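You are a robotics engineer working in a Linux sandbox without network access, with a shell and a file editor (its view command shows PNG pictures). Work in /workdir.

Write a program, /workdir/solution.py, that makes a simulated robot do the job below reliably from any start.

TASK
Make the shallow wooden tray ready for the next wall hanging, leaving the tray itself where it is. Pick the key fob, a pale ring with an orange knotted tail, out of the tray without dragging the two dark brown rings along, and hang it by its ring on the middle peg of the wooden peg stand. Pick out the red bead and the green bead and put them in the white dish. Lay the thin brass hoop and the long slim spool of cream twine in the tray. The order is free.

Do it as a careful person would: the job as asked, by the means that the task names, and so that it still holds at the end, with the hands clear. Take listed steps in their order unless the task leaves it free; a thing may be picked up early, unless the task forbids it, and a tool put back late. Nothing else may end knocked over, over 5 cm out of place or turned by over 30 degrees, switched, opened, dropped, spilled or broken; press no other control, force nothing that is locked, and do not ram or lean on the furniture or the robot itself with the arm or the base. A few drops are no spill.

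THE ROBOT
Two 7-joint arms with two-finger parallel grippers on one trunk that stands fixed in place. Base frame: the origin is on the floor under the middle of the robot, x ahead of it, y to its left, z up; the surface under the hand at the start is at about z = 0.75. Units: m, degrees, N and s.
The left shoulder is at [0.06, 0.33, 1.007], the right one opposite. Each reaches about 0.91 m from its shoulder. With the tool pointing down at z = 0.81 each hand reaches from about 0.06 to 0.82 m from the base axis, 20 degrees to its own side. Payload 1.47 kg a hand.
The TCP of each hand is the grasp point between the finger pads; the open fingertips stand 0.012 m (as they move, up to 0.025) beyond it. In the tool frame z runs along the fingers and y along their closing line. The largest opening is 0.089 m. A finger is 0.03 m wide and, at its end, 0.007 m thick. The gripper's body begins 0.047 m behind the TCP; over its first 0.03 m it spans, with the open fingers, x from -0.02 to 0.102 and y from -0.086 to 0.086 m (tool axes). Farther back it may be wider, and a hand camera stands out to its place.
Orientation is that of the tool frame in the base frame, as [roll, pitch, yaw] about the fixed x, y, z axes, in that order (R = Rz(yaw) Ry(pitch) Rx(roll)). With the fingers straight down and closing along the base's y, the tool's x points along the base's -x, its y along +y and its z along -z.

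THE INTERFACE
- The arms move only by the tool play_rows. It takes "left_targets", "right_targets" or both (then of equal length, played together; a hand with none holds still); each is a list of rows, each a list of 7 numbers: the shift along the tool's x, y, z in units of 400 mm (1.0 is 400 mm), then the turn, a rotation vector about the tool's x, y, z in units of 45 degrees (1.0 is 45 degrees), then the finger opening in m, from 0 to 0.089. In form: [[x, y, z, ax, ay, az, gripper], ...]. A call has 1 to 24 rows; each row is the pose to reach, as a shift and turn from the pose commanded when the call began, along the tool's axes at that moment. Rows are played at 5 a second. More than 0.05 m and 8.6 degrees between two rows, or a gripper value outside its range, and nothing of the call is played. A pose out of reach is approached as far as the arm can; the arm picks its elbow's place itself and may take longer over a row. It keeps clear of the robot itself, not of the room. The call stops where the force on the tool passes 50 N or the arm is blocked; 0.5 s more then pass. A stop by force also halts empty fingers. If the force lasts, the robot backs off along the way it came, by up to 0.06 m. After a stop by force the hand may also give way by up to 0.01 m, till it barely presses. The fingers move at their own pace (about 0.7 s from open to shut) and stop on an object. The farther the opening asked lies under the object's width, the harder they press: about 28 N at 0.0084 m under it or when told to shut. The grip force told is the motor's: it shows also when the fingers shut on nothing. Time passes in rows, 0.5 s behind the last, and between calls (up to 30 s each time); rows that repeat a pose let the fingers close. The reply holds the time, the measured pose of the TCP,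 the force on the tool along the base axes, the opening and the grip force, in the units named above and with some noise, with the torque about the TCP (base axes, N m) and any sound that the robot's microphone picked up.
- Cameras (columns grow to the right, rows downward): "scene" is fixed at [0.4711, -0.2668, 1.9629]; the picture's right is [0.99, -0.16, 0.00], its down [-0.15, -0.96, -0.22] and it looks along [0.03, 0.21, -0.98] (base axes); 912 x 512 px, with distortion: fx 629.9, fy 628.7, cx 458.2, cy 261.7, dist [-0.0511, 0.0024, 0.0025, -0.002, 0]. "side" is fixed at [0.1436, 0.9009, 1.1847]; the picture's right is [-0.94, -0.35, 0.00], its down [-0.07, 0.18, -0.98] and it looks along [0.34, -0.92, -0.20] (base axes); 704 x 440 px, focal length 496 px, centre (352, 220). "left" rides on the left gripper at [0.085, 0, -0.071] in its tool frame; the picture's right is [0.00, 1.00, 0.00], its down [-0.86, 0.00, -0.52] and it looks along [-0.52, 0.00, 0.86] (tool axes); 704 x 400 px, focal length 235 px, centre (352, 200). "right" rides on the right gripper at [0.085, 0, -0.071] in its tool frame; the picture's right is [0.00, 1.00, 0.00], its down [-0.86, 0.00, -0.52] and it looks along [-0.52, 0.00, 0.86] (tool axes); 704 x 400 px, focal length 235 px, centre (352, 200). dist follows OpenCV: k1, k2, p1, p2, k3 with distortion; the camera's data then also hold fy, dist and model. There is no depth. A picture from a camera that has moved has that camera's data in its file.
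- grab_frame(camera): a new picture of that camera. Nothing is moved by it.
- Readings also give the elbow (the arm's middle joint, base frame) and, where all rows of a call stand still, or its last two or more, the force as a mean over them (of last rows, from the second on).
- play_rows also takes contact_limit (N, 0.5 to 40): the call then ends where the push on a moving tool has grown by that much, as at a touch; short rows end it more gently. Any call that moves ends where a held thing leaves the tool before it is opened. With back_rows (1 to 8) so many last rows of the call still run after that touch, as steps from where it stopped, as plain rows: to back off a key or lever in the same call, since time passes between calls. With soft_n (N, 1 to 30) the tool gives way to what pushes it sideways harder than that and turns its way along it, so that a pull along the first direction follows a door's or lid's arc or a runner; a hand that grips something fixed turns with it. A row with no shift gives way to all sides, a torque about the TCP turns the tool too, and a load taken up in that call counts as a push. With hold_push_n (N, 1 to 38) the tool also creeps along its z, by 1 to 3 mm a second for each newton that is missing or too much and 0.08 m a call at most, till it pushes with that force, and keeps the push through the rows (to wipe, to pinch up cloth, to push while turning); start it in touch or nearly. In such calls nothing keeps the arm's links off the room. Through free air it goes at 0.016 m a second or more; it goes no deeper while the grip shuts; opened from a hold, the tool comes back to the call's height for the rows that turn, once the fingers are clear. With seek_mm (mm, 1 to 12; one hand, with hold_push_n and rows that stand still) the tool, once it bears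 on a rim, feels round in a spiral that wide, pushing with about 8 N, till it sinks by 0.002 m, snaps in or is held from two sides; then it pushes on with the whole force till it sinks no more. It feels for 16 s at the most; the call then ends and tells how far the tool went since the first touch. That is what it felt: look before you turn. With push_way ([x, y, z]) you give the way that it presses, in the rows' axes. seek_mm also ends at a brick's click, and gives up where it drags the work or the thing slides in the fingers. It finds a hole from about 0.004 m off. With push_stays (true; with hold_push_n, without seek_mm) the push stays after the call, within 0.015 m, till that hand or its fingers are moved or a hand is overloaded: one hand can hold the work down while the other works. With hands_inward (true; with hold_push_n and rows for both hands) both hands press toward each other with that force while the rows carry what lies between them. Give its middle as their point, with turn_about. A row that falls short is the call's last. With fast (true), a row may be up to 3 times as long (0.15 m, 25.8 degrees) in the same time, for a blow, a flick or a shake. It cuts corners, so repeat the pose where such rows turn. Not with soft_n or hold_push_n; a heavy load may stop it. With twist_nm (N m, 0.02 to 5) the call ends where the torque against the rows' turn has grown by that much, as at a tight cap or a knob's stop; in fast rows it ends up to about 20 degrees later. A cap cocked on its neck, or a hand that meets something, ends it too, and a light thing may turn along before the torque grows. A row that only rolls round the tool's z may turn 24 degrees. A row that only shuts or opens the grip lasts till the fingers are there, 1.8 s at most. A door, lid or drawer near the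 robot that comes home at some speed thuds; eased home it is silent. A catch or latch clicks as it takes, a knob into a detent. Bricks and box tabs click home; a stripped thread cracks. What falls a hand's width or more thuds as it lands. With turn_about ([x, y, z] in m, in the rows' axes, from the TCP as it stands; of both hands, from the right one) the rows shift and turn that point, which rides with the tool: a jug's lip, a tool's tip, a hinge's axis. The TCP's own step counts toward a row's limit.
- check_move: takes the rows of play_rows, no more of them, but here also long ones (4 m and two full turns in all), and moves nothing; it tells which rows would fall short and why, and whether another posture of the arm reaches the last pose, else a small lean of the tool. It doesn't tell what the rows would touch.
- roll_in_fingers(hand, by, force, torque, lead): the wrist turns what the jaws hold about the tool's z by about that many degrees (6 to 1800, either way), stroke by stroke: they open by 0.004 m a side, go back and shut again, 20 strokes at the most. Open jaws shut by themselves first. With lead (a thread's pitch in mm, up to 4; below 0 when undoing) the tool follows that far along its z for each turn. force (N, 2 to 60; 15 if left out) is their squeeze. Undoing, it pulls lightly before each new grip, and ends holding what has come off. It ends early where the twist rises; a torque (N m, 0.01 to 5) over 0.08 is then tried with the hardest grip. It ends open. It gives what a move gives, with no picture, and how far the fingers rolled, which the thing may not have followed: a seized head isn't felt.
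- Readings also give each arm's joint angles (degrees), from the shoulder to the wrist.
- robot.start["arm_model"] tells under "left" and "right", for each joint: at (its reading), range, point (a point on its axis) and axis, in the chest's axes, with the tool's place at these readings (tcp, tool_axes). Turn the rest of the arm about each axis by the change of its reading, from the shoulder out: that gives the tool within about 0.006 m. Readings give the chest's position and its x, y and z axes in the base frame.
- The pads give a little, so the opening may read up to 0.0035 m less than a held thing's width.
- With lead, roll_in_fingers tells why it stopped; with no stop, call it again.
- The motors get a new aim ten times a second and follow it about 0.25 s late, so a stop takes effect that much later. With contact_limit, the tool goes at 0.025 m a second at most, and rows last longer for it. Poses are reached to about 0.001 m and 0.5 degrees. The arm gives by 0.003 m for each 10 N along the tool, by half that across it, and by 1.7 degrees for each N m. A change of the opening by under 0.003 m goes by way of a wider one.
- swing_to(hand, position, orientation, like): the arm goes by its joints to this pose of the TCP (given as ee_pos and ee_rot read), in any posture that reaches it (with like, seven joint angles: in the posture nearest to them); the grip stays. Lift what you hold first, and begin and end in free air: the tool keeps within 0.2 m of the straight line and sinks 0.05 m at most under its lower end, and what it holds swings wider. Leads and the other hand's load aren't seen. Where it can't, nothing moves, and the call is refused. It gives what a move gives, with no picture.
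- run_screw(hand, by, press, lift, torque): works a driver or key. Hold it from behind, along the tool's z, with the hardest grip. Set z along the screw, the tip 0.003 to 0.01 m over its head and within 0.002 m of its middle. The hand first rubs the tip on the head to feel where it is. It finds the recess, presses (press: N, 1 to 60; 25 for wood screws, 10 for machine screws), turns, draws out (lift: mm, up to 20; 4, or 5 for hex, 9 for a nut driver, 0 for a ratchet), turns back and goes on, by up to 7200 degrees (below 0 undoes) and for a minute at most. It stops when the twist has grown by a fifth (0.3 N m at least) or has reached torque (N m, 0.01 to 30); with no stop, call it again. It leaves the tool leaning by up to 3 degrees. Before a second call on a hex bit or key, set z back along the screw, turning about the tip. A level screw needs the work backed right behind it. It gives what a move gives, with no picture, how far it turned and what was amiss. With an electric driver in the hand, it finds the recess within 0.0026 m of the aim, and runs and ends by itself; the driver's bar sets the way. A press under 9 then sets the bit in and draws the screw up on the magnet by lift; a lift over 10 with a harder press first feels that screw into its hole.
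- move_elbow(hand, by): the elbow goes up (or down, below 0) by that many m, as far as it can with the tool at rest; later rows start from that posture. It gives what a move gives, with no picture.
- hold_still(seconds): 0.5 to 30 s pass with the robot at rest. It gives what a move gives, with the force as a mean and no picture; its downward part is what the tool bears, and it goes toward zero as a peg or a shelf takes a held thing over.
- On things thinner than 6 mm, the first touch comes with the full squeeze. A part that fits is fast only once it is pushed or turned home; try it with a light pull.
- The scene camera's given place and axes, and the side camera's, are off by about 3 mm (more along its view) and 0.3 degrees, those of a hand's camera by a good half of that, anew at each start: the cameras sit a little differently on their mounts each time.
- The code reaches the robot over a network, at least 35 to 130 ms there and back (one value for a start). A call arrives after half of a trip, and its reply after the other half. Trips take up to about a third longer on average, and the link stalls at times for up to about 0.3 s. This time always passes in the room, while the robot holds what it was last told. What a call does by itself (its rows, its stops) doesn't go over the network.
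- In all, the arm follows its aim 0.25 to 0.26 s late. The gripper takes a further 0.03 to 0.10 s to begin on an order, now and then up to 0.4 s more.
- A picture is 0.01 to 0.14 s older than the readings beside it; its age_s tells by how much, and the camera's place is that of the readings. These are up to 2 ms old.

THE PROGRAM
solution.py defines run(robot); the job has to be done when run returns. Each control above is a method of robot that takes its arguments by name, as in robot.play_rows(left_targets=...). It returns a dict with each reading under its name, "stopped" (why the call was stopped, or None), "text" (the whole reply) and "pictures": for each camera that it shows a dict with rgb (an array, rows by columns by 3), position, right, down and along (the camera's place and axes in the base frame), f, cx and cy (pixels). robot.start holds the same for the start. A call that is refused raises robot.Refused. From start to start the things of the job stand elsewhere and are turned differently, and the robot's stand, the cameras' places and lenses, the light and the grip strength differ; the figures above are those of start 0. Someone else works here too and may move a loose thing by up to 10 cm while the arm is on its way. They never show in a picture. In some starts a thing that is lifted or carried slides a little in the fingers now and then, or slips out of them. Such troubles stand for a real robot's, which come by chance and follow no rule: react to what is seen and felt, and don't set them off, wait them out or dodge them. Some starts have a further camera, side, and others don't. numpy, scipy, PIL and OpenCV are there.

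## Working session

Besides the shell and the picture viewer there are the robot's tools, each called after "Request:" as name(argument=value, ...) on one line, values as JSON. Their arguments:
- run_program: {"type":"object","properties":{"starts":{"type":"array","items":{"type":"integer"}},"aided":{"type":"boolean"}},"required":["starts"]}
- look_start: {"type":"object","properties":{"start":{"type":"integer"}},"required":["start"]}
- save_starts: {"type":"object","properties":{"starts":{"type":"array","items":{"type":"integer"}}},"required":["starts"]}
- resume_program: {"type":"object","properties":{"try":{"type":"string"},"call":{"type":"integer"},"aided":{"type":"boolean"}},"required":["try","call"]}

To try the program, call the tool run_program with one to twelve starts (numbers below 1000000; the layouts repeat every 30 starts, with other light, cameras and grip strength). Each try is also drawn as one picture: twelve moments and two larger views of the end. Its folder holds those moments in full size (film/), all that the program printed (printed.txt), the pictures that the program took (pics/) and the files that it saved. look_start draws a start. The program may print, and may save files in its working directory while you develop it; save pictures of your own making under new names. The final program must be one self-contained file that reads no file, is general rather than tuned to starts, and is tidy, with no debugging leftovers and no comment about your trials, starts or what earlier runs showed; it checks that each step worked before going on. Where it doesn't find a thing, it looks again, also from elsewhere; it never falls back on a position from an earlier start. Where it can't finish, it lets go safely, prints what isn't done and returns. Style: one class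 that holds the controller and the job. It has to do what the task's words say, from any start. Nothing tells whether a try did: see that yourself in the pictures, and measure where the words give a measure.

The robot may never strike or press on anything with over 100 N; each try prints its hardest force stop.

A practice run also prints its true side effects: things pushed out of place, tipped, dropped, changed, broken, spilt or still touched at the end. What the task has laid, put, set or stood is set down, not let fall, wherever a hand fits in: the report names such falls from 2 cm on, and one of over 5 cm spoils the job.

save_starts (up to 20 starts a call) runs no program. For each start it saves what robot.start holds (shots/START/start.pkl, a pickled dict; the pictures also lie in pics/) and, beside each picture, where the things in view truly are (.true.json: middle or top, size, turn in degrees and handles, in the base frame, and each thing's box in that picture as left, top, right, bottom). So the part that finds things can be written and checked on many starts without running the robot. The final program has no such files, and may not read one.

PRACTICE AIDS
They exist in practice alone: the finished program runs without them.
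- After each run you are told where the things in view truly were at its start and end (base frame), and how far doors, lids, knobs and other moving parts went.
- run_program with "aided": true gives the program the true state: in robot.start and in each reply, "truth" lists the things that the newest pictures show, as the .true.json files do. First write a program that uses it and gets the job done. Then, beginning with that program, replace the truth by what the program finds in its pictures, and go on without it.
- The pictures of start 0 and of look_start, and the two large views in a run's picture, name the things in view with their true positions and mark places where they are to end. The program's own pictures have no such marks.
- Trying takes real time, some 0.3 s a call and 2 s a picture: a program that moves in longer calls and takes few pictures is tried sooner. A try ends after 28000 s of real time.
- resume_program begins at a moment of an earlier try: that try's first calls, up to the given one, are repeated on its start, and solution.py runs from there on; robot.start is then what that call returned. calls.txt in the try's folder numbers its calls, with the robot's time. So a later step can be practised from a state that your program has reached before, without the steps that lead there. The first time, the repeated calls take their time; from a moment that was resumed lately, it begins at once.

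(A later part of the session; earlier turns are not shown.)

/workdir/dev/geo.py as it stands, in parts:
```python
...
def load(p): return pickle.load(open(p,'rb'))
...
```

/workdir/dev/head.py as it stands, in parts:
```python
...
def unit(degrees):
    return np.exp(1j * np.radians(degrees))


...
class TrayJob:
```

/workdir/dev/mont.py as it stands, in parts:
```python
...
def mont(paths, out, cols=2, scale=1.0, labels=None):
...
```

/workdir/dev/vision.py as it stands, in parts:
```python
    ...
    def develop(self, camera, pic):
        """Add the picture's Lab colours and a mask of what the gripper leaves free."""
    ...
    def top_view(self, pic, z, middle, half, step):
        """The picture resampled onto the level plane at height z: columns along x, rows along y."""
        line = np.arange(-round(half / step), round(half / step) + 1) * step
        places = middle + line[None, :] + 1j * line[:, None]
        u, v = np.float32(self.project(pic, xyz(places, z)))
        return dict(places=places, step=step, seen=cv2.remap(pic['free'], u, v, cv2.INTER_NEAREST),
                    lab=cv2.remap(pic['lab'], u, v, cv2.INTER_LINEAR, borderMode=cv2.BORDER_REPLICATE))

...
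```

```bash
cd /workdir; ls; ls dev runs; cat dev/head.py; cat dev/stub.py
```

```text
dev
pics
runs
shots
solution.py
start0
dev:
base.py
data.py
geo.py
head.py
m1.png
m2.png
mask_left.png
mask_right.png
mont.py
see.py
stub.py
t1.py
t2.py
t3.py
t4.py
t5.py
truth.py
vis_test.py
vision.py

runs:
003_start0
004_start0
005_start0
"""Ready the tray: beads into the dish, key fob onto the middle peg, hoop and spool into the tray.

Places on the table are complex numbers x + iy in the base frame (m), angles are in degrees.
A hand's attitude is a heading (the way its camera side points) and a tilt (0 down, 90 level).
"""
import math

import cv2
import numpy as np
from scipy import ndimage, optimize
from scipy.spatial.transform import Rotation

TABLE = 0.75
FLOOR = TABLE + 0.005                       # of the tray and of the dish
TRAY_OUTER, TRAY_INNER, TRAY_RIM = (0.125, 0.085), (0.119, 0.079), TABLE + 0.026
DISH_RADIUS, DISH_FLAT, DISH_RIM = 0.0825, 0.054, TABLE + 0.033
BEAD_RADIUS, HOOP_RADIUS = 0.012, 0.059
RING_RADIUS, RING_TUBE, TAIL_WIDTH, TAIL_END = 0.024, 0.005, 0.0148, 0.112
DARK_RING_RADII = (0.024, 0.0295)
SPOOL_HALF, SPOOL_RADIUS = 0.0755, 0.019
PEG_LENGTH, PEG_ROOT, PEG_TIP = 0.07, TABLE + 0.382, TABLE + 0.389
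WORK_MIDDLE, WORK_HALF = 0.55 + 0j, 0.65


def unit(degrees):
    return np.exp(1j * np.radians(degrees))


def bearing(way):
    return np.angle(way, deg=True)


def xyz(place, z):
    return np.stack(np.broadcast_arrays(np.real(place), np.imag(place), z), -1)


def circle(*radii, count=72):
    """Points on circles round the origin."""
    return np.outer(radii, unit(np.arange(count) * 360 / count)).ravel()


def grid(xs, ys):
    return np.add.outer(np.asarray(xs), 1j * np.asarray(ys)).ravel()


def rectangle(half, count=24):
    """Points on a rectangle round the origin, and their normals."""
    along = np.linspace(-1, 1, count)
    return (np.r_[grid(half[0] * along, (-half[1], half[1])), grid((-half[0], half[0]), half[1] * along)],
            np.repeat([1j, 1], 2 * count))


def fingertip(opening):
    """How far the fingertips stand beyond the TCP: the fingers swing on links."""
    return math.sqrt(0.055 ** 2 - (opening / 2 - 0.009) ** 2) - 0.030


class TrayJob:
    def pose(self, hand): return self._tool[0], self._tool[1]
    def width(self, hand): return self._tool[2]
    def ground(self, near): return self._ground
```

```bash
cd /workdir; cat dev/vision.py
```

```text
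    # ------------------------------------------------------------------ pictures

    @staticmethod
    def project(pic, points):
        """Pixel columns and rows of points in the base frame."""
        rel = points - pic['position']
        depth = rel @ pic['along']
        x, y = (rel @ pic[axis] / np.maximum(depth, 0.01) for axis in ('right', 'down'))
        if 'dist' in pic:
            k1, k2, p1, p2, k3 = pic['dist']
            r2 = np.minimum(x * x + y * y, 2.0)
            gain = 1 + r2 * (k1 + r2 * (k2 + r2 * k3))
            x, y = (x * gain + 2 * p1 * x * y + p2 * (r2 + 2 * x * x),
                    y * gain + 2 * p2 * x * y + p1 * (r2 + 2 * y * y))
        columns = np.where(depth > 0.01, pic['f'] * x + pic['cx'] - 0.5, -1e4)
        return columns, pic.get('fy', pic['f']) * y + pic['cy'] - 0.5

    def develop(self, camera, pic):
        """Add the picture's Lab colours and a mask of what the gripper leaves free."""
        pic = dict(pic, lab=cv2.cvtColor(pic['rgb'].astype(np.float32) / 255, cv2.COLOR_RGB2Lab),
                   free=np.ones(pic['rgb'].shape[:2], np.uint8))
        if camera in ('left', 'right'):
            pic['tool'], opening = self.pose(camera), self.width(camera)
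            tip, pad = fingertip(opening) + 0.002, opening / 2 - 0.002
            profile = ((pad, tip), (pad + 0.012, tip), (pad + 0.024, -0.015), (pad, -0.05), (pad + 0.06, -0.05))
            for side in (-1, 1):
                self.hide(pic, [(x, side * y, z) for x in (-0.018, 0.018) for y, z in profile])
            pic['free'][-40:] = 0
        return pic

    def hide(self, pic, corners):
        """Mask a convex body, given in the tool frame."""
        position, axes = pic['tool']
        pixels = np.stack(self.project(pic, position + np.array(corners) @ axes.T), -1)
        cv2.fillConvexPoly(pic['free'], cv2.convexHull(np.int32(pixels)), 0)

    def top_view(self, pic, z, middle, half, step):
        """The picture resampled onto the level plane at height z: columns along x, rows along y."""
        line = np.arange(-round(half / step), round(half / step) + 1) * step
        places = middle + line[None, :] + 1j * line[:, None]
        u, v = np.float32(self.project(pic, xyz(places, z)))
        return dict(places=places, step=step, seen=cv2.remap(pic['free'], u, v, cv2.INTER_NEAREST),
                    lab=cv2.remap(pic['lab'], u, v, cv2.INTER_LINEAR, borderMode=cv2.BORDER_REPLICATE))

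    @staticmethod
    def sample(view, layer, places):
        cells = (np.atleast_1d(places) - view['places'][0, 0]) / view['step']
        return ndimage.map_coordinates(layer, [cells.imag, cells.real], order=1)

    @staticmethod
    def edges(lab, seen, blur=1.0, faint=1.5, spread=1.0):
        """Edge normals with doubled angle: length 1 on a clear edge of either sign, 0 on plain ground."""
        soft = cv2.GaussianBlur(lab, (0, 0), blur)
        slope = (cv2.Sobel(soft, -1, 1, 0) + 1j * cv2.Sobel(soft, -1, 0, 1)) / 8
        field = (slope ** 2).sum(-1) / ((abs(slope) ** 2).sum(-1) + faint ** 2)
        return ndimage.gaussian_filter(field * cv2.erode(seen, np.ones((5, 5), np.uint8)), spread)

    @staticmethod
    def redness(lab):
        """About 40 on the red bead, 25 on the fob's tail, 10 on dark wood, 0 on other wood, -25 on green."""
        return (lab[..., 1] - 0.3 * np.where(lab[..., 1] > 0, abs(lab[..., 2]), 0)) * 70 / (lab[..., 0] + 16)

    @staticmethod
    def chroma(lab):
        return np.hypot(lab[..., 1], lab[..., 2]) * 70 / (lab[..., 0] + 16)

    @staticmethod
    def climb(score, first, steps):
        """Maximise score from first on; gives the parameters and their score."""
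        simplex = np.vstack([np.zeros(len(first)), np.eye(len(first))])
        fit = optimize.minimize(lambda q: -score(first + q * steps), simplex[0], method='Nelder-Mead',
                                options=dict(initial_simplex=simplex, xatol=0.05, fatol=1e-3))
        return first + fit.x * steps, -fit.fun

    def match(self, view, layer, points, weights, angles=(0,), count=1):
        """The best poses of a weighted point pattern on a layer; on an edge layer weights are normals squared."""
        spin = 2 if np.iscomplexobj(layer) else 0
        seen, step = np.float32(view['seen']), view['step']
        layer, reach = layer * seen, int(abs(points).max() / step) + 2
        share = abs(weights) / abs(weights).sum()

        def sweep(image, angle, values):
            cells = np.round(points * unit(angle) / step) + reach * (1 + 1j)
            kernel = np.zeros((2 * reach + 1, 2 * reach + 1), np.float32)
            np.add.at(kernel, (cells.imag.astype(int), cells.real.astype(int)), values)
            return cv2.filter2D(np.float32(image), -1, kernel, borderType=cv2.BORDER_CONSTANT)

        def score(pose):
            places = complex(*pose[:2]) + points * unit(pose[2])
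            total = (self.sample(view, layer, places) * np.conj(weights * unit(spin * pose[2]))).real.sum()
            return total / max(self.sample(view, seen, places) @ share, 0.7)

        maps = []
        for angle in angles:
            turned = weights * unit(spin * angle)
            total = sweep(layer.real, angle, turned.real) + (sweep(layer.imag, angle, turned.imag) if spin else 0)
            maps.append(total / np.maximum(sweep(seen, angle, share), 0.7))
        best, turn = np.max(maps, 0), np.argmax(maps, 0)
        peaks = np.flatnonzero(best == ndimage.maximum_filter(best, int(0.02 / step)))
        found = []
        for peak in peaks[np.argsort(-best.flat[peaks])[:count]]:
            place = view['places'].flat[peak]
            pose, value = self.climb(score, np.array([place.real, place.imag, angles[turn.flat[peak]]]),
                                     np.array([step, step, 1.5]))
            found.append(dict(at=complex(*pose[:2]), angle=pose[2], score=value))
        return sorted(found, key=lambda thing: -thing['score'])

    def match_circles(self, view, radii, count=1, faint=1.5):
        points = circle(*radii)
        return self.match(view, self.edges(view['lab'], view['seen'], faint=faint), points,
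                          (points / abs(points)) ** 2 / len(points), count=count)

    def match_lines(self, pic, field, points, tangents):
        """How well lines in space (the last axis but one) lie along the edges of a picture."""
        u, v = self.project(pic, points)
        u2, v2 = self.project(pic, points + 1e-3 * tangents)
        normals = 1j * np.exp(1j * np.arctan2(v2 - v, u2 - u))
        agree = (ndimage.map_coordinates(field, [v, u], order=1) * np.conj(normals) ** 2).real
        return agree.mean(-1) / np.maximum(ndimage.map_coordinates(pic['free'], [v, u], order=0).mean(-1), 0.7)

    # ------------------------------------------------------------------ finding things

    def find_tray(self, pic, near, half):
        view = self.top_view(pic, TRAY_RIM, near, half + 0.15, 0.002 if half < 0.2 else 0.003)
        points, normals = np.hstack([rectangle(TRAY_OUTER), rectangle(TRAY_INNER)])
        return self.match(view, self.edges(view['lab'], view['seen']), points, normals ** 2 / len(points),
                          np.arange(0, 180, 3), 3)

    def find_dish(self, pic, near, half):
        view = self.top_view(pic, DISH_RIM, near, half + 0.09, 0.002)
        grey = np.float32(self.chroma(view['lab']) < 15)
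        return [dish for dish in self.match_circles(view, [DISH_RADIUS], 3)
                if self.sample(view, grey, dish['at'] + circle(0.07)).mean() > 0.5]

    def find_hoop(self, pic, near, half):
        view = self.top_view(pic, self.ground(near) + 0.002, near, half + 0.07, 0.001 if half < 0.2 else 0.002)
        yellow = cv2.GaussianBlur(view['lab'][..., 2] - 2 * view['lab'][..., 1], (0, 0), 1)
        size = 2 * round(0.006 / view['step']) + 1
        wire = np.clip(cv2.morphologyEx(yellow, cv2.MORPH_TOPHAT, np.ones((size, size), np.uint8)) / 8 - 0.25, 0, 1)
        return self.match(view, cv2.GaussianBlur(wire, (0, 0), 1), circle(*HOOP_RADIUS + np.array([0, -0.007, 0.007])),
                          np.repeat([1, -0.5, -0.5], 72) / 72, count=2)

    def find_bead(self, pic, near, half, colour):
        view = self.top_view(pic, self.ground(near) + 0.011, near, half + 0.03, 0.001 if half < 0.2 else 0.002)
        red = cv2.GaussianBlur(self.redness(view['lab']), (0, 0), 1)
        paint = np.clip((red - 20) / 12 if colour == 'red' else (-red - 8) / 8, 0, 1) * (view['lab'][..., 0] > 8)
        found = self.match(view, paint, circle(0.005, 0.009, 0.026), np.repeat([0.5, 0.5, -2], 72) / 72, count=2)
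        for bead in found:
            cells = view['places'][(paint > 0.5) & (abs(view['places'] - bead['at']) < 0.024)]
            if len(cells) > 5:
                middle = cv2.minAreaRect(np.float32(xyz(cells, 0)[:, :2] * 1000))[0]
                bead['at'] = complex(*middle) / 1000
        return found

    def find_fob(self, pic, near, half):
        """The pose is the ring's middle and the way from the tail to the ring."""
        view = self.top_view(pic, self.ground(near) + 0.005, near, half + 0.12, 0.001 if half < 0.2 else 0.002)
        orange = cv2.GaussianBlur(np.clip((self.redness(view['lab']) - 9) / 8, 0, 1), (0, 0), 0.002 / view['step'])
        along = np.linspace(-0.038, 0.038, 20)
        points = np.r_[grid(along, (-0.004, 0.004)), grid(along, (-0.016, 0.016))]
        tail = self.match(view, orange, points, np.repeat([1, -1], 40) / 40, np.arange(0, 180, 6))[0]
        found = []
        for end in (-1, 1):
            guess = tail['at'] + end * (TAIL_END + RING_RADIUS - RING_TUBE) / 2 * unit(tail['angle'])
            spot = self.top_view(pic, self.ground(guess) + 0.005, guess, 0.042, 0.001)
            ring = self.match_circles(spot, (RING_RADIUS - RING_TUBE, RING_RADIUS + RING_TUBE), faint=1.0)[0]
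            if np.median(self.sample(spot, self.redness(spot['lab']), ring['at'] + circle(RING_RADIUS))) < 5:
                found.append(dict(at=ring['at'], angle=bearing(ring['at'] - tail['at']), parts=(tail['score'], ring['score']),
                                  score=math.sqrt(max(tail['score'], 0) * max(ring['score'], 0))))
        return sorted(found, key=lambda thing: -thing['score'])

    def find_spool(self, pic, near, half):
        """The spool is a bar of cream windings that run across it."""
        view = self.top_view(pic, self.ground(near) + 0.028, near, half + 0.09, 0.0008)
        cream = cv2.GaussianBlur(np.float32(self.chroma(view['lab']) < 20), (0, 0), 2)
        stripes = self.edges(view['lab'][..., :1].repeat(3, -1), view['seen'], 0.7, 2.0, 2.0) * cream
        along, across = np.linspace(-0.07, 0.07, 36), np.linspace(-0.011, 0.011, 5)
        parts = ((grid(along, across), 1.0), (grid(along, (-0.03, -0.02, 0.02, 0.03)), -0.5),
                 (grid((-0.092, -0.086, 0.086, 0.092), across), -0.1))
        return self.match(view, stripes, np.concatenate([points for points, _ in parts]),
                          np.concatenate([np.full(len(points), weight / len(points)) for points, weight in parts]),
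                          np.arange(0, 180, 6), 2)

    def twine_heaps(self, pic):
        """Places that look like bunched cream cord from afar, the likeliest first."""
        view = self.top_view(pic, TABLE + 0.02, WORK_MIDDLE, WORK_HALF, 0.003)
        light = view['lab'][..., 0]
        grain = abs(light - cv2.medianBlur(light, 5)) + abs(light - cv2.GaussianBlur(light, (0, 0), 2))
        cream = (self.chroma(view['lab']) < 20) & (cv2.GaussianBlur(light, (0, 0), 3) > 30)
        heap = cv2.GaussianBlur(np.minimum(grain, 8) * cv2.erode(cream * view['seen'], np.ones((5, 5))), (0, 0), 8)
        peaks = np.flatnonzero((heap == ndimage.maximum_filter(heap, 50)) & (heap > 0.4 * heap.max()))
        return [(view['places'].flat[peak], heap.flat[peak]) for peak in peaks[np.argsort(-heap.flat[peaks])]]

    def find_stand(self, pics, near, half):
        """The pose is the root of the middle peg and the way from its tip to its root."""
        low, high, plate = TABLE + 0.361, TABLE + 0.406, TABLE + 0.018
        lines = [((0, -0.15, z), (0, 0.15, z), 16) for z in (low, high)]
        lines += [((x, -0.16, plate), (x, 0.16, plate), 8) for x in (-0.088, 0.072)]
        for s in (-1, 1):
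            lines += [((0, s * 0.15, low), (0, s * 0.15, high), 10),
                      ((-0.088, s * 0.16, plate), (0.072, s * 0.16, plate), 6),
                      ((0, s * 0.136, plate), (0, s * 0.136, low), 12),
                      ((0.022, s * 0.114, plate), (0.022, s * 0.114, low), 12)]
        points = np.vstack([np.linspace(a, b, count + 2)[1:-1] for a, b, count in lines])
        tangents = np.vstack([np.tile(np.subtract(b, a) / math.dist(a, b), (count, 1)) for a, b, count in lines])

        def score(fields, places, angle):
            body, ways = (xyz((v[:, 0] + 1j * v[:, 1]) * unit(angle), v[:, 2]) for v in (points, tangents))
            return np.mean([self.match_lines(pic, field, xyz(places, 0)[..., None, :] + body, ways)
                            for pic, field in zip(pics, fields)], 0)

        coarse, fine = ([self.edges(pic['lab'], pic['free'], blur, faint, blur) for pic in pics]
                        for blur, faint in ((2.0, 0.7), (1.0, 1.5)))
        line = np.arange(-half, half + 1e-6, 0.008)
        places, angles = near + grid(line, line), np.arange(-30, 31, 6)
        scores = np.array([score(coarse, places, angle) for angle in angles])
        found = []
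        for turn, cell in zip(*np.unravel_index(np.argsort(-scores, None)[:6], scores.shape)):
            pose = np.array([places[cell].real, places[cell].imag, angles[turn]])
            for fields in (coarse, fine):
                pose, value = self.climb(lambda q: score(fields, complex(*q[:2]), q[2]), pose, np.array([0.003, 0.003, 2]))
            found.append(dict(at=complex(*pose[:2]), angle=pose[2], score=value))
        return sorted(found, key=lambda thing: -thing['score'])
```

```bash
cd /workdir; cat solution.py; echo ------; cat dev/base.py | head -5; cat dev/geo.py dev/data.py dev/truth.py dev/t4.py dev/t5.py dev/mont.py
```

```text
import math, pickle, time
import numpy as np
import cv2
from scipy.spatial.transform import Rotation as Rot

def frame(heading, tilt=0.0):
    return (Rot.from_euler('z', heading, degrees=True) * Rot.from_euler('y', -tilt, degrees=True)).as_matrix() @ np.diag([1., -1., -1.])

class Base:
    def __init__(self, robot):
        self.robot = robot
        self.last = robot.start
        self.aim = {'left': [-180., 0.], 'right': [180., 0.]}
        self.grip = {'left': 0.089, 'right': 0.089}
        self.n = 0
    def pose(self, h):
        return np.array(self.last[h + '_ee_pos']), Rot.from_euler('xyz', self.last[h + '_ee_rot'], degrees=True).as_matrix()
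    def move(self, h, pos=None, heading=None, tilt=None, grip=None, step=0.04, hold=0, **kw):
        p0, R0 = self.pose(h)
        a0 = np.array(self.aim[h])
        a1 = np.array([a0[0] if heading is None else heading, a0[1] if tilt is None else tilt])
        p1 = p0 if pos is None else np.array(pos, float)
        if grip is not None: self.grip[h] = grip
        n = max(1, math.ceil(np.linalg.norm(p1 - p0) / step), math.ceil(np.linalg.norm(a1 - a0) / 7.5))
        way = [(p0 + (p1 - p0) * k / n, frame(*(a0 + (a1 - a0) * k / n))) for k in range(1, n + 1)]
        way += [way[-1]] * hold
        self.aim[h] = list(a1)
        for i in range(0, len(way), 22):
            p, R = self.pose(h)
            rows = [[*(R.T @ (q - p) / 0.4), *(Rot.from_matrix(R.T @ Q).as_rotvec(degrees=True) / 45), self.grip[h]] for q, Q in way[i:i + 22]]
            t=time.time()
            self.last = self.robot.play_rows(**{h + '_targets': [[float(v) for v in r] for r in rows]}, **kw)
            if self.last['stopped']: break
        p, R = self.pose(h)
        print(f"t={self.last['t']:.1f} {h} to {np.round(p1,4)} {a1} err {np.round((p-p1)*1000,1)} rot {np.degrees(np.linalg.norm(Rot.from_matrix(R.T@frame(*a1)).as_rotvec())):.1f} w {self.last[h+'_width']} F {self.last[h+'_force']} j {self.last[h+'_joint angles']} stop {self.last['stopped']} pics {list(self.last.get('pictures',{}))} {time.time()-t:.1f}s")
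        return self.last
    def look(self, cam, tag=''):
        r = self.robot.grab_frame(camera=cam)
        self.n += 1
        pic = r['pictures'][cam]
        pickle.dump(dict(pic=pic, truth=r.get('truth'), r={k:v for k,v in r.items() if k not in('pictures',cam)}), open(f'v{self.n:02d}_{cam}_{tag}.pkl', 'wb'))
        cv2.imwrite(f'v{self.n:02d}_{cam}_{tag}.png', pic['rgb'][..., ::-1])
        return r
    def true(self, name, r=None):
        return [t for t in (r or self.robot.start)['truth'] if t['name'] == name]

def tip(w): return math.sqrt(0.055**2-(w/2-0.009)**2)-0.030
def u(a): return np.array([math.cos(math.radians(a)), math.sin(math.radians(a)), 0])
def wrap(a, c): return (a - c + 180) % 360 - 180 + c
def at(p, z): return np.array([p[0], p[1], z])
def run(robot):
    b = Base(robot)
    T = [t for t in b.true('ring tray') if 'centre' in t][0]
    tray = np.array(T['centre']); ty = T['yaw']
    hoop = np.array(b.true('brass hoop')[0]['centre'])
    fob = b.true('knotted key fob')[0]
    def show(name):
        r = b.look(h, name.split()[-1]); print([ (t['name'], t.get('centre'), t['yaw'], t.get('tilt'), t['size']) for t in r['truth'] if t['name']==name])
        return np.array([t for t in r['truth'] if t['name']==name][0]['centre'])
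    def still(grip, n=4, **kw):
        b.grip[h]=grip
        b.last = robot.play_rows(right_targets=[[0,0,0,0,0,0,grip]]*n, **kw)
        r=b.last; print('still', grip, kw, r['t'], r['right_ee_pos'], r['right_width'], r['right_grip_force'], r['right_force'], r['stopped'])
    b.move('left', [0.40, 0.42, 1.1], 0)
    h = 'right'
    b.move(h, [0.40, -0.2, 1.1], 0)
    for mode in range(4):
        hd = [0, 30, 0, 90][mode]
        g = hoop + 0.059*u(hd-90)
        b.move(h, at(g, 0.80), hd, grip=0.02, hold=1)
        b.move(h, at(g, 0.765), contact_limit=2, step=0.002)
        if mode == 0: still(0.0)
        if mode == 1: still(0.02, 3, hold_push_n=3); still(0.0, 5, hold_push_n=3)
        if mode == 2: still(0.02, 3, hold_push_n=6); still(0.0, 5)
        if mode == 3: still(0.0, 5, hold_push_n=2)
        b.move(h, at(g, 0.82), hold=1, step=0.015)
        show('brass hoop')
        b.move(h, heading=hd+40); b.move(h, heading=hd)
        show('brass hoop')
        b.move(h, at(g, 0.765), contact_limit=2, step=0.004)
        still(0.015)
        b.move(h, at(g, 0.83))
        hoop = show('brass hoop')
    hd = wrap(fob['yaw'] + 90, 55)
    ring = np.array(fob['centre']) + 0.041*u(hd)
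    g = ring - 0.048*u(hd)
    b.move(h, at(g, 0.85), hd, grip=0.035)
    print(b.last['text'])
    print(robot.check_move(right_targets=[[0,0,0,0,0,1.0,0.03]]))
    print(robot.check_move(right_targets=[[0,0,0,0,0,0.2,0.03]]))
    b.move(h, at(g, 0.79))
    b.move(h, at(g, 0.77), contact_limit=2, step=0.002)
    for w in [0.012, 0.010, 0.007, 0.0]:
        still(w)
        b.move(h, at(g, 0.81), hold=2)
        still(w)
        show('knotted key fob')
        b.move(h, at(g, 0.77), contact_limit=2, step=0.004)
        still(0.03)
------
import math, pickle, time
import numpy as np
import cv2
from scipy.spatial.transform import Rotation as Rot

import pickle, numpy as np, cv2
def load(p): return pickle.load(open(p,'rb'))
def proj(pic,P):
    d=np.asarray(P,float)-pic['position']
    z=d@pic['along']; x=d@pic['right']/z; y=d@pic['down']/z
    return np.stack([pic['f']*x+pic['cx'],pic['f']*y+pic['cy']],-1)
def ray(pic,u,v):
    d=pic['along']+pic['right']*(u-pic['cx'])/pic['f']+pic['down']*(v-pic['cy'])/pic['f']
    return d/np.linalg.norm(d)
def ortho(pic,c,z,half,res,grid=0.01):
    n=int(2*half/res)
    a=(np.arange(n)-n/2)*res
    X,Y=np.meshgrid(c[0]+a,c[1]-a)
    uv=proj(pic,np.stack([X,Y,np.full_like(X,z)],-1)).astype(np.float32)
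    im=cv2.remap(pic['rgb'],uv[...,0]-.5,uv[...,1]-.5,cv2.INTER_CUBIC)[...,::-1].copy()
    if grid:
        for k in range(-int(half/grid),int(half/grid)+1):
            for l in range(-int(half/grid),int(half/grid)+1):
                cv2.circle(im,(int(n/2+k*grid/res),int(n/2+l*grid/res)),2 if (k%5==0 and l%5==0) else 1,(255,0,0) if (k or l) else (0,255,0),-1)
    return im
def tri(obs):
    A=np.zeros((3,3));b=np.zeros(3)
    for pic,u,v in obs:
        d=ray(pic,u,v);M=np.eye(3)-np.outer(d,d);A+=M;b+=M@pic['position']
    return np.linalg.solve(A,b)
import glob, pickle, numpy as np, sys
sys.path.insert(0,'/workdir/dev')
from truth import *
from scipy.spatial.transform import Rotation as Rot
def tool(r,h): return np.array(r[h+'_ee_pos']), Rot.from_euler('xyz', r[h+'_ee_rot'], degrees=True).as_matrix(), r[h+'_width']
def tget(T,name): return [t for t in T if t['name']==name and ('centre' in t or name=='middle peg')]
def cpx(t): c=t.get('centre',t.get('top')); return c[0]+1j*c[1]
import json,glob,pickle
def truth(s):
    T={}
    for f in glob.glob(f'/workdir/shots/{s}/pics/*.true.json'):
        for t in json.load(open(f))['things']:
            T[(t['name'],tuple(t.get('centre',t.get('top'))))]=t
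    return list(T.values())
def start(s): return pickle.load(open(f'/workdir/shots/{s}/start.pkl','rb'))
from data import *
from vis_test import *
import time
J=TrayJob()
def err(f,t,sym=None):
    o=''
    for g in f[:2]:
        o+=f" {abs(g['at']-t)*1000:5.1f}:{g['score']:.2f}"
    return o
for s in range(0,40,3):
    d=start(s); T=truth(s); pics=[]
    for cam in ['right','left','scene']:
        J._tool=tool(d,cam) if cam!='scene' else None
        pic=J.develop(cam,d['pictures'][cam]); pics.append(pic)
        t0=time.time(); J._ground=0.75
        o=f"{s} {cam:5s} hoop"+err(J.find_hoop(pic,WORK_MIDDLE,WORK_HALF),cpx(tget(T,'brass hoop')[0]))
        J._ground=0.755
        for c in ['red','green']:
            f=J.find_bead(pic,WORK_MIDDLE,WORK_HALF,c)
            o+=f" |{c}"+err(f,min([cpx(t) for t in tget(T,'wooden bead')],key=lambda p:abs(p-f[0]['at'])))
        t=tget(T,'knotted key fob')[0]; f=J.find_fob(pic,WORK_MIDDLE,WORK_HALF)
        o+=" |fob"+err(f,cpx(t)+0.041*unit(t['yaw']+90))
        o+=" |heap"+' '.join(f"{abs(p-cpx(tget(T,'twine spool')[0]))*1000:.0f}:{v:.1f}" for p,v in J.twine_heaps(pic)[:4])
        print(o,f'{time.time()-t0:.1f}s')
    t0=time.time()
    f=J.find_stand(pics[:2],0.75-0.1j,0.3); print('stand',err(f,cpx(tget(T,'middle peg')[0])+0.033),f[0]['angle'],time.time()-t0)
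from data import *
from vis_test import *
from geo import load
import time
J=TrayJob()
def show(f,t): return ' '.join(f"({(g['at']-t).real*1000:.1f},{(g['at']-t).imag*1000:.1f}) {g['angle']:.1f} s={g['score']:.2f}" for g in f[:2])
def get(n,w=0.089):
    d=load(n); p=d['pic']
    y=p['right']; z=0.518*-p['down']+0.855*p['along']; z=np.cross(np.cross(y,z),y); z/=np.linalg.norm(z); x=np.cross(y,z); R=np.c_[x,y,z]
    J._tool=(p['position']-R@[0.0853,0,-0.0704],R,w); return J.develop('left',p)
R='../runs/003_start0/'
J._ground=0.75
for n in ['v03_left_spool','v04_left_spool','v05_left_spool','v06_left_spool','v01_left_high']:
    t0=time.time(); print(n,show(J.find_spool(get(R+n+'.pkl'),0.65+0.32j,0.15),0.714+0.32j),time.time()-t0)
print('in tray',show(J.find_spool(get('../runs/004_start0/v33_left_spoolput.pkl',0.052),0.344+0.085j,0.1),0.344+0.085j))
for n in ['v11_right_peg','v12_right_peg','v13_right_peg','v14_right_peg']:
    t0=time.time(); print(n,show(J.find_stand([get(R+n+'.pkl')],0.73-0.1j,0.13),0.758-0.13j),time.time()-t0)
for n in ['v13_right_fobheld','v15_right_fobfront']:
    t0=time.time(); print(n,show(J.find_stand([get('../runs/004_start0/'+n+'.pkl',0.008)],0.73-0.1j,0.13),0.758-0.13j),time.time()-t0)
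print(show(J.find_hoop(get(R+'v10_right_hoop.pkl'),0.43-0.3j,0.15),0.436-0.297j))
print(show(J.find_dish(get(R+'v09_right_dish.pkl'),0.56-0.03j,0.15),0.56-0.03j))
J._ground=0.755
for n in [R+'v07_right_tray',R+'v08_right_fob','../runs/004_start0/v01_right_bead']:
    p=get(n+'.pkl')
    print(n); print(' tray',show(J.find_tray(p,0.35+0.05j,0.15),0.347+0.053j))
    print(' fob',show(J.find_fob(p,0.35+0.05j,0.15),0.382+0.053j))
    print(' red',show(J.find_bead(p,0.35+0.05j,0.15,'red'),0.307+0.062j))
    print(' green',show(J.find_bead(p,0.35+0.05j,0.15,'green'),0.306+0.127j))
import sys, cv2, numpy as np
def mont(paths, out, cols=2, scale=1.0, labels=None):
    ims=[]
    for i,p in enumerate(paths):
        im=cv2.imread(p) if isinstance(p,str) else p
        if im is None: continue
        if scale!=1: im=cv2.resize(im,None,fx=scale,fy=scale,interpolation=cv2.INTER_AREA if scale<1 else cv2.INTER_CUBIC)
        im=im.copy()
        lab=labels[i] if labels else (p if isinstance(p,str) else str(i))
        cv2.putText(im,str(lab),(4,14),0,0.5,(0,255,255),1)
        ims.append(im)
    H=max(i.shape[0] for i in ims); W=max(i.shape[1] for i in ims)
    rows=(len(ims)+cols-1)//cols
    M=np.zeros((rows*H,cols*W,3),np.uint8)
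    for k,im in enumerate(ims):
        M[(k//cols)*H:(k//cols)*H+im.shape[0],(k%cols)*W:(k%cols)*W+im.shape[1]]=im
    cv2.imwrite(out,M)
if __name__=='__main__':
    mont(sys.argv[4:],sys.argv[1],int(sys.argv[2]),float(sys.argv[3]))
```

View /workdir/start0/pics/000_scene.png

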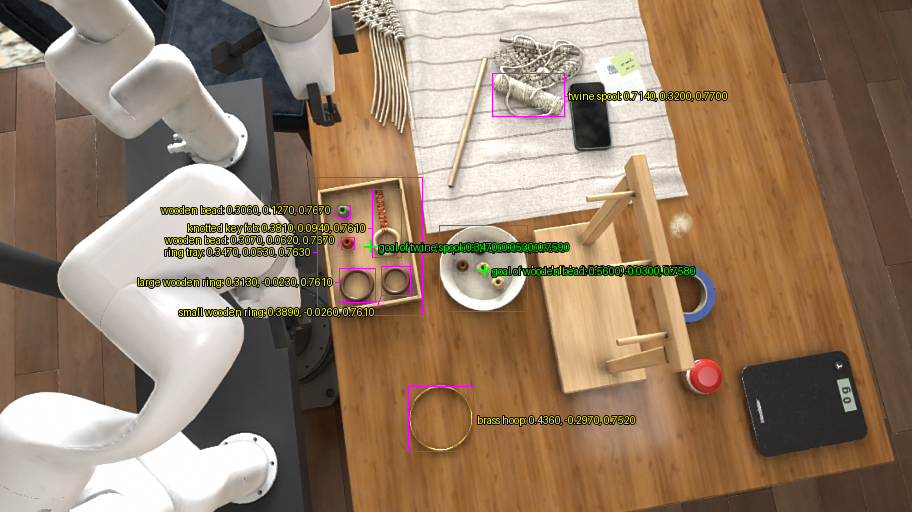

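```bash
cd /workdir; ls runs/003_start0 runs/004_start0; python3 dev/mont.py dev/m1.png 2 1.0 runs/003_start0/v03_left_spool.png runs/003_start0/v04_left_spool.png runs/003_start0/v05_left_spool.png runs/003_start0/v06_left_spool.png runs/003_start0/v01_left_high.png runs/004_start0/v33_left_spoolput.png
```

```text
runs/003_start0:
calls.txt
film
film.png
pics
printed.txt
solution.py
v01_left_high.pkl
v01_left_high.png
v02_right_high.pkl
v02_right_high.png
v03_left_spool.pkl
v03_left_spool.png
v04_left_spool.pkl
v04_left_spool.png
v05_left_spool.pkl
v05_left_spool.png
v06_left_spool.pkl
v06_left_spool.png
v07_right_tray.pkl
v07_right_tray.png
v08_right_fob.pkl
v08_right_fob.png
v09_right_dish.pkl
v09_right_dish.png
v10_right_hoop.pkl
v10_right_hoop.png
v11_right_peg.pkl
v11_right_peg.png
v12_right_peg.pkl
v12_right_peg.png
v13_right_peg.pkl
v13_right_peg.png
v14_right_peg.pkl
v14_right_peg.png
v15_side_peg.pkl
v15_side_peg.png

runs/004_start0:
calls.txt
film
film.png
pics
printed.txt
solution.py
v01_right_bead.pkl
v01_right_bead.png
v02_right_beadheld.pkl
v02_right_beadheld.png
v03_right_beadheld.pkl
v03_right_beadheld.png
v04_right_beadput.pkl
v04_right_beadput.png
v05_right_bead.pkl
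v05_right_bead.png
v06_right_beadheld.pkl
v06_right_beadheld.png
v07_right_beadheld.pkl
v07_right_beadheld.png
v08_right_beadput.pkl
v08_right_beadput.png
v09_right_fob.pkl
v09_right_fob.png
v10_right_fobgrip.pkl
v10_right_fobgrip.png
v11_right_fobheld.pkl
v11_right_fobheld.png
v12_scene_knotted key fob.pkl
v12_scene_knotted key fob.png
v13_right_fobheld.pkl
v13_right_fobheld.png
v14_scene_knotted key fob.pkl
v14_scene_knotted key fob.png
v15_right_fobfront.pkl
v15_right_fobfront.png
v16_right_fobon.pkl
v16_right_fobon.png
v17_right_fobdown.pkl
v17_right_fobdown.png
v18_scene_knotted key fob.pkl
v18_scene_knotted key fob.png
v19_right_fobhung.pkl
v19_right_fobhung.png
v20_scene_knotted key fob.pkl
v20_scene_knotted key fob.png
v21_right_hoop.pkl
v21_right_hoop.png
v22_right_hoopheld.pkl
v22_right_hoopheld.png
v23_scene_brass hoop.pkl
v23_scene_brass hoop.png
v24_right_hoopheld.pkl
v24_right_hoopheld.png
v25_scene_brass hoop.pkl
v25_scene_brass hoop.png
v26_right_hoopput.pkl
v26_right_hoopput.png
v27_scene_brass hoop.pkl
v27_scene_brass hoop.png
v28_left_spoolgrip.pkl
v28_left_spoolgrip.png
v29_left_spoolheld.pkl
v29_left_spoolheld.png
v30_scene_twine spool.pkl
v30_scene_twine spool.png
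v31_left_spoolheld.pkl
v31_left_spoolheld.png
v32_scene_twine spool.pkl
v32_scene_twine spool.png
v33_left_spoolput.pkl
v33_left_spoolput.png
v34_scene_twine spool.pkl
v34_scene_twine spool.png
v35_side_end.pkl
v35_side_end.png
```

View /workdir/dev/m1.png

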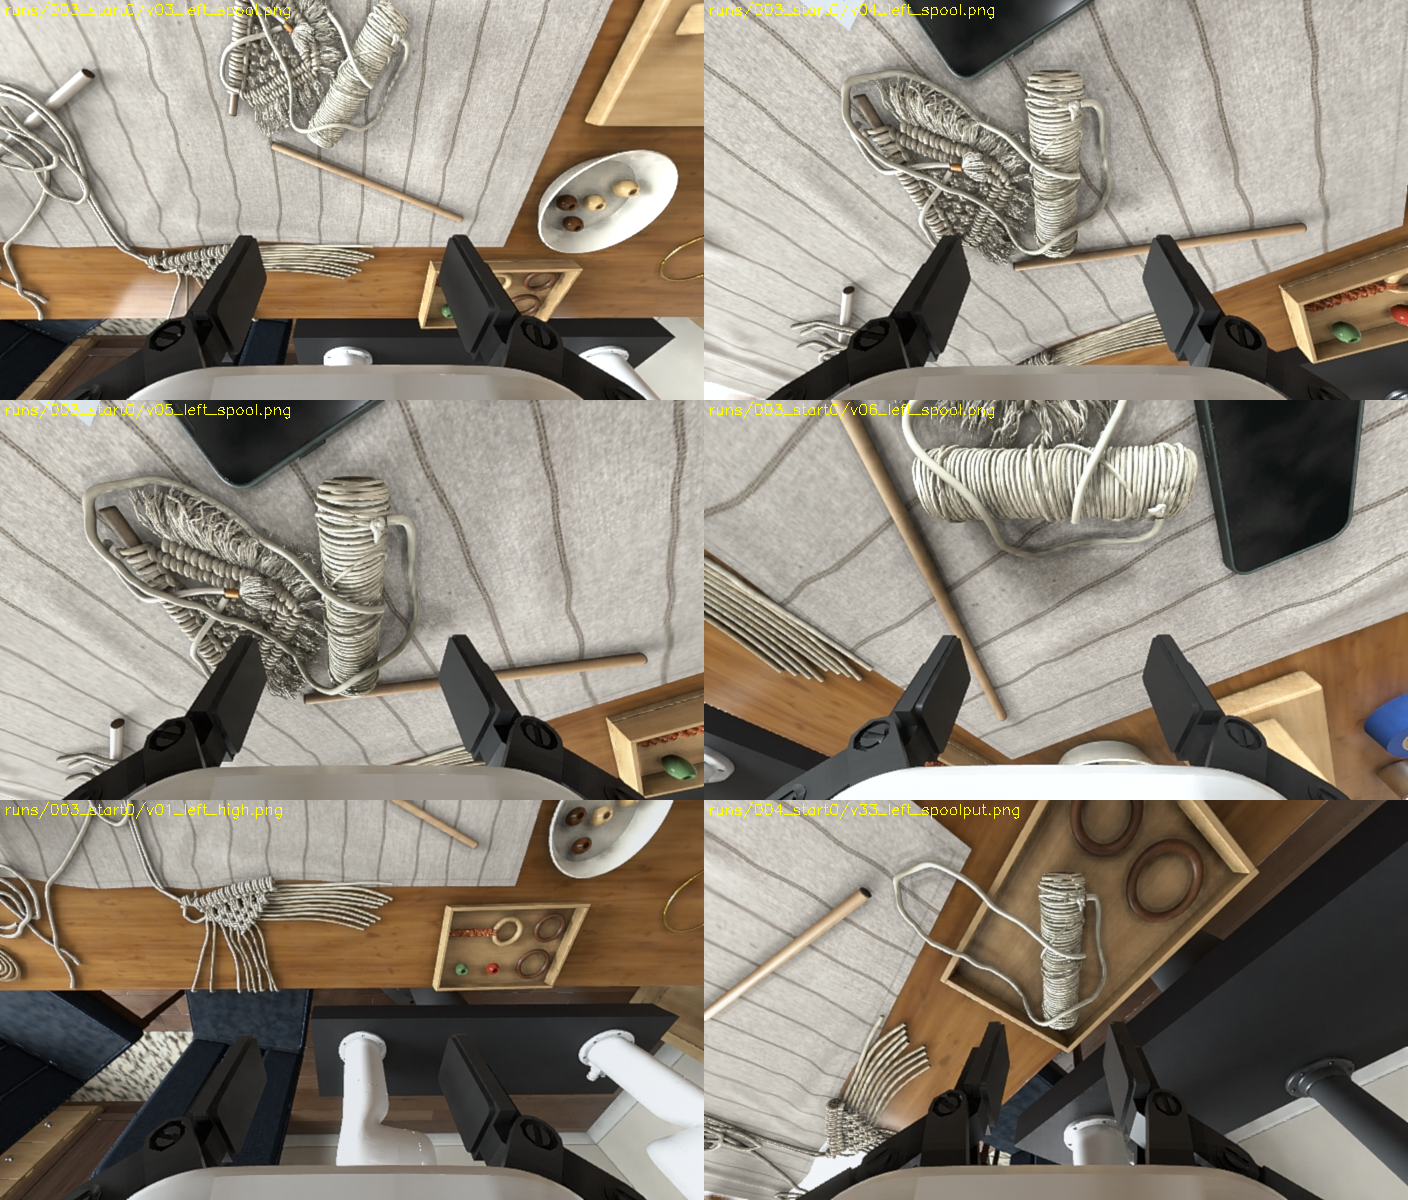

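```bash
cd /workdir/dev; cat head.py stub.py vision.py > vis_test.py; cat > t6.py <<'EOF'
from data import *
from vis_test import *
from geo import load
from mont import mont
J=TrayJob()
def get(n,w=0.089):
    d=load(n); p=d['pic']
    y=p['right']; z=0.518*-p['down']+0.855*p['along']; z=np.cross(np.cross(y,z),y); z/=np.linalg.norm(z); x=np.cross(y,z); R=np.c_[x,y,z]
    J._tool=(p['position']-R@[0.0853,0,-0.0704],R,w); return J.develop('left',p)
R='../runs/003_start0/'
J._ground=0.75
ims=[]
for n in ['v03_left_spool','v04_left_spool','v05_left_spool','v06_left_spool']:
    pic=get(R+n+'.pkl'); print(pic['position'])
    c=0.714+0.32j
    view=J.top_view(pic,0.778,c,0.12,0.0006)
    L=view['lab'][...,0]
    im=cv2.cvtColor(view['lab'],cv2.COLOR_Lab2BGR)*255
    box=c+np.array([1+1j*0,1,-1,-1])*0.0755*unit(-34)+np.array([1,-1,-1,1])*0.019*unit(56)
    pts=np.int32(np.c_[(box-view['places'][0,0]).real,(box-view['places'][0,0]).imag]/0.0006)
    im=np.uint8(np.clip(im,0,255)); cv2.polylines(im,[pts],True,(0,0,255),1)
    ims.append(im)
    hp=L-cv2.GaussianBlur(L,(0,0),3)
    soft=cv2.GaussianBlur(hp,(0,0),0.8)
    s=(cv2.Sobel(soft,-1,1,0)+1j*cv2.Sobel(soft,-1,0,1))/8
    T=ndimage.gaussian_filter(s**2,4); E=ndimage.gaussian_filter(abs(s)**2,4)
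    f=T/(E+2.0)
    g=(f*np.conj(unit(-68))).real
    im=np.uint8(np.clip(g*128+128,0,255)); im=cv2.cvtColor(im,cv2.COLOR_GRAY2BGR); cv2.polylines(im,[pts],True,(0,0,255),1)
    ims.append(im)
    im=np.uint8(np.clip(np.sqrt(E)*30,0,255)); im=cv2.cvtColor(im,cv2.COLOR_GRAY2BGR); cv2.polylines(im,[pts],True,(0,0,255),1)
    ims.append(im)
mont(ims,'m1.png',3,0.9)
EOF
python3 t6.py
```

```text
[0.7396 0.3209 1.0511]
[0.783  0.273  0.9397]
[0.7849 0.2734 0.8992]
[0.7216 0.3321 0.9203]
```

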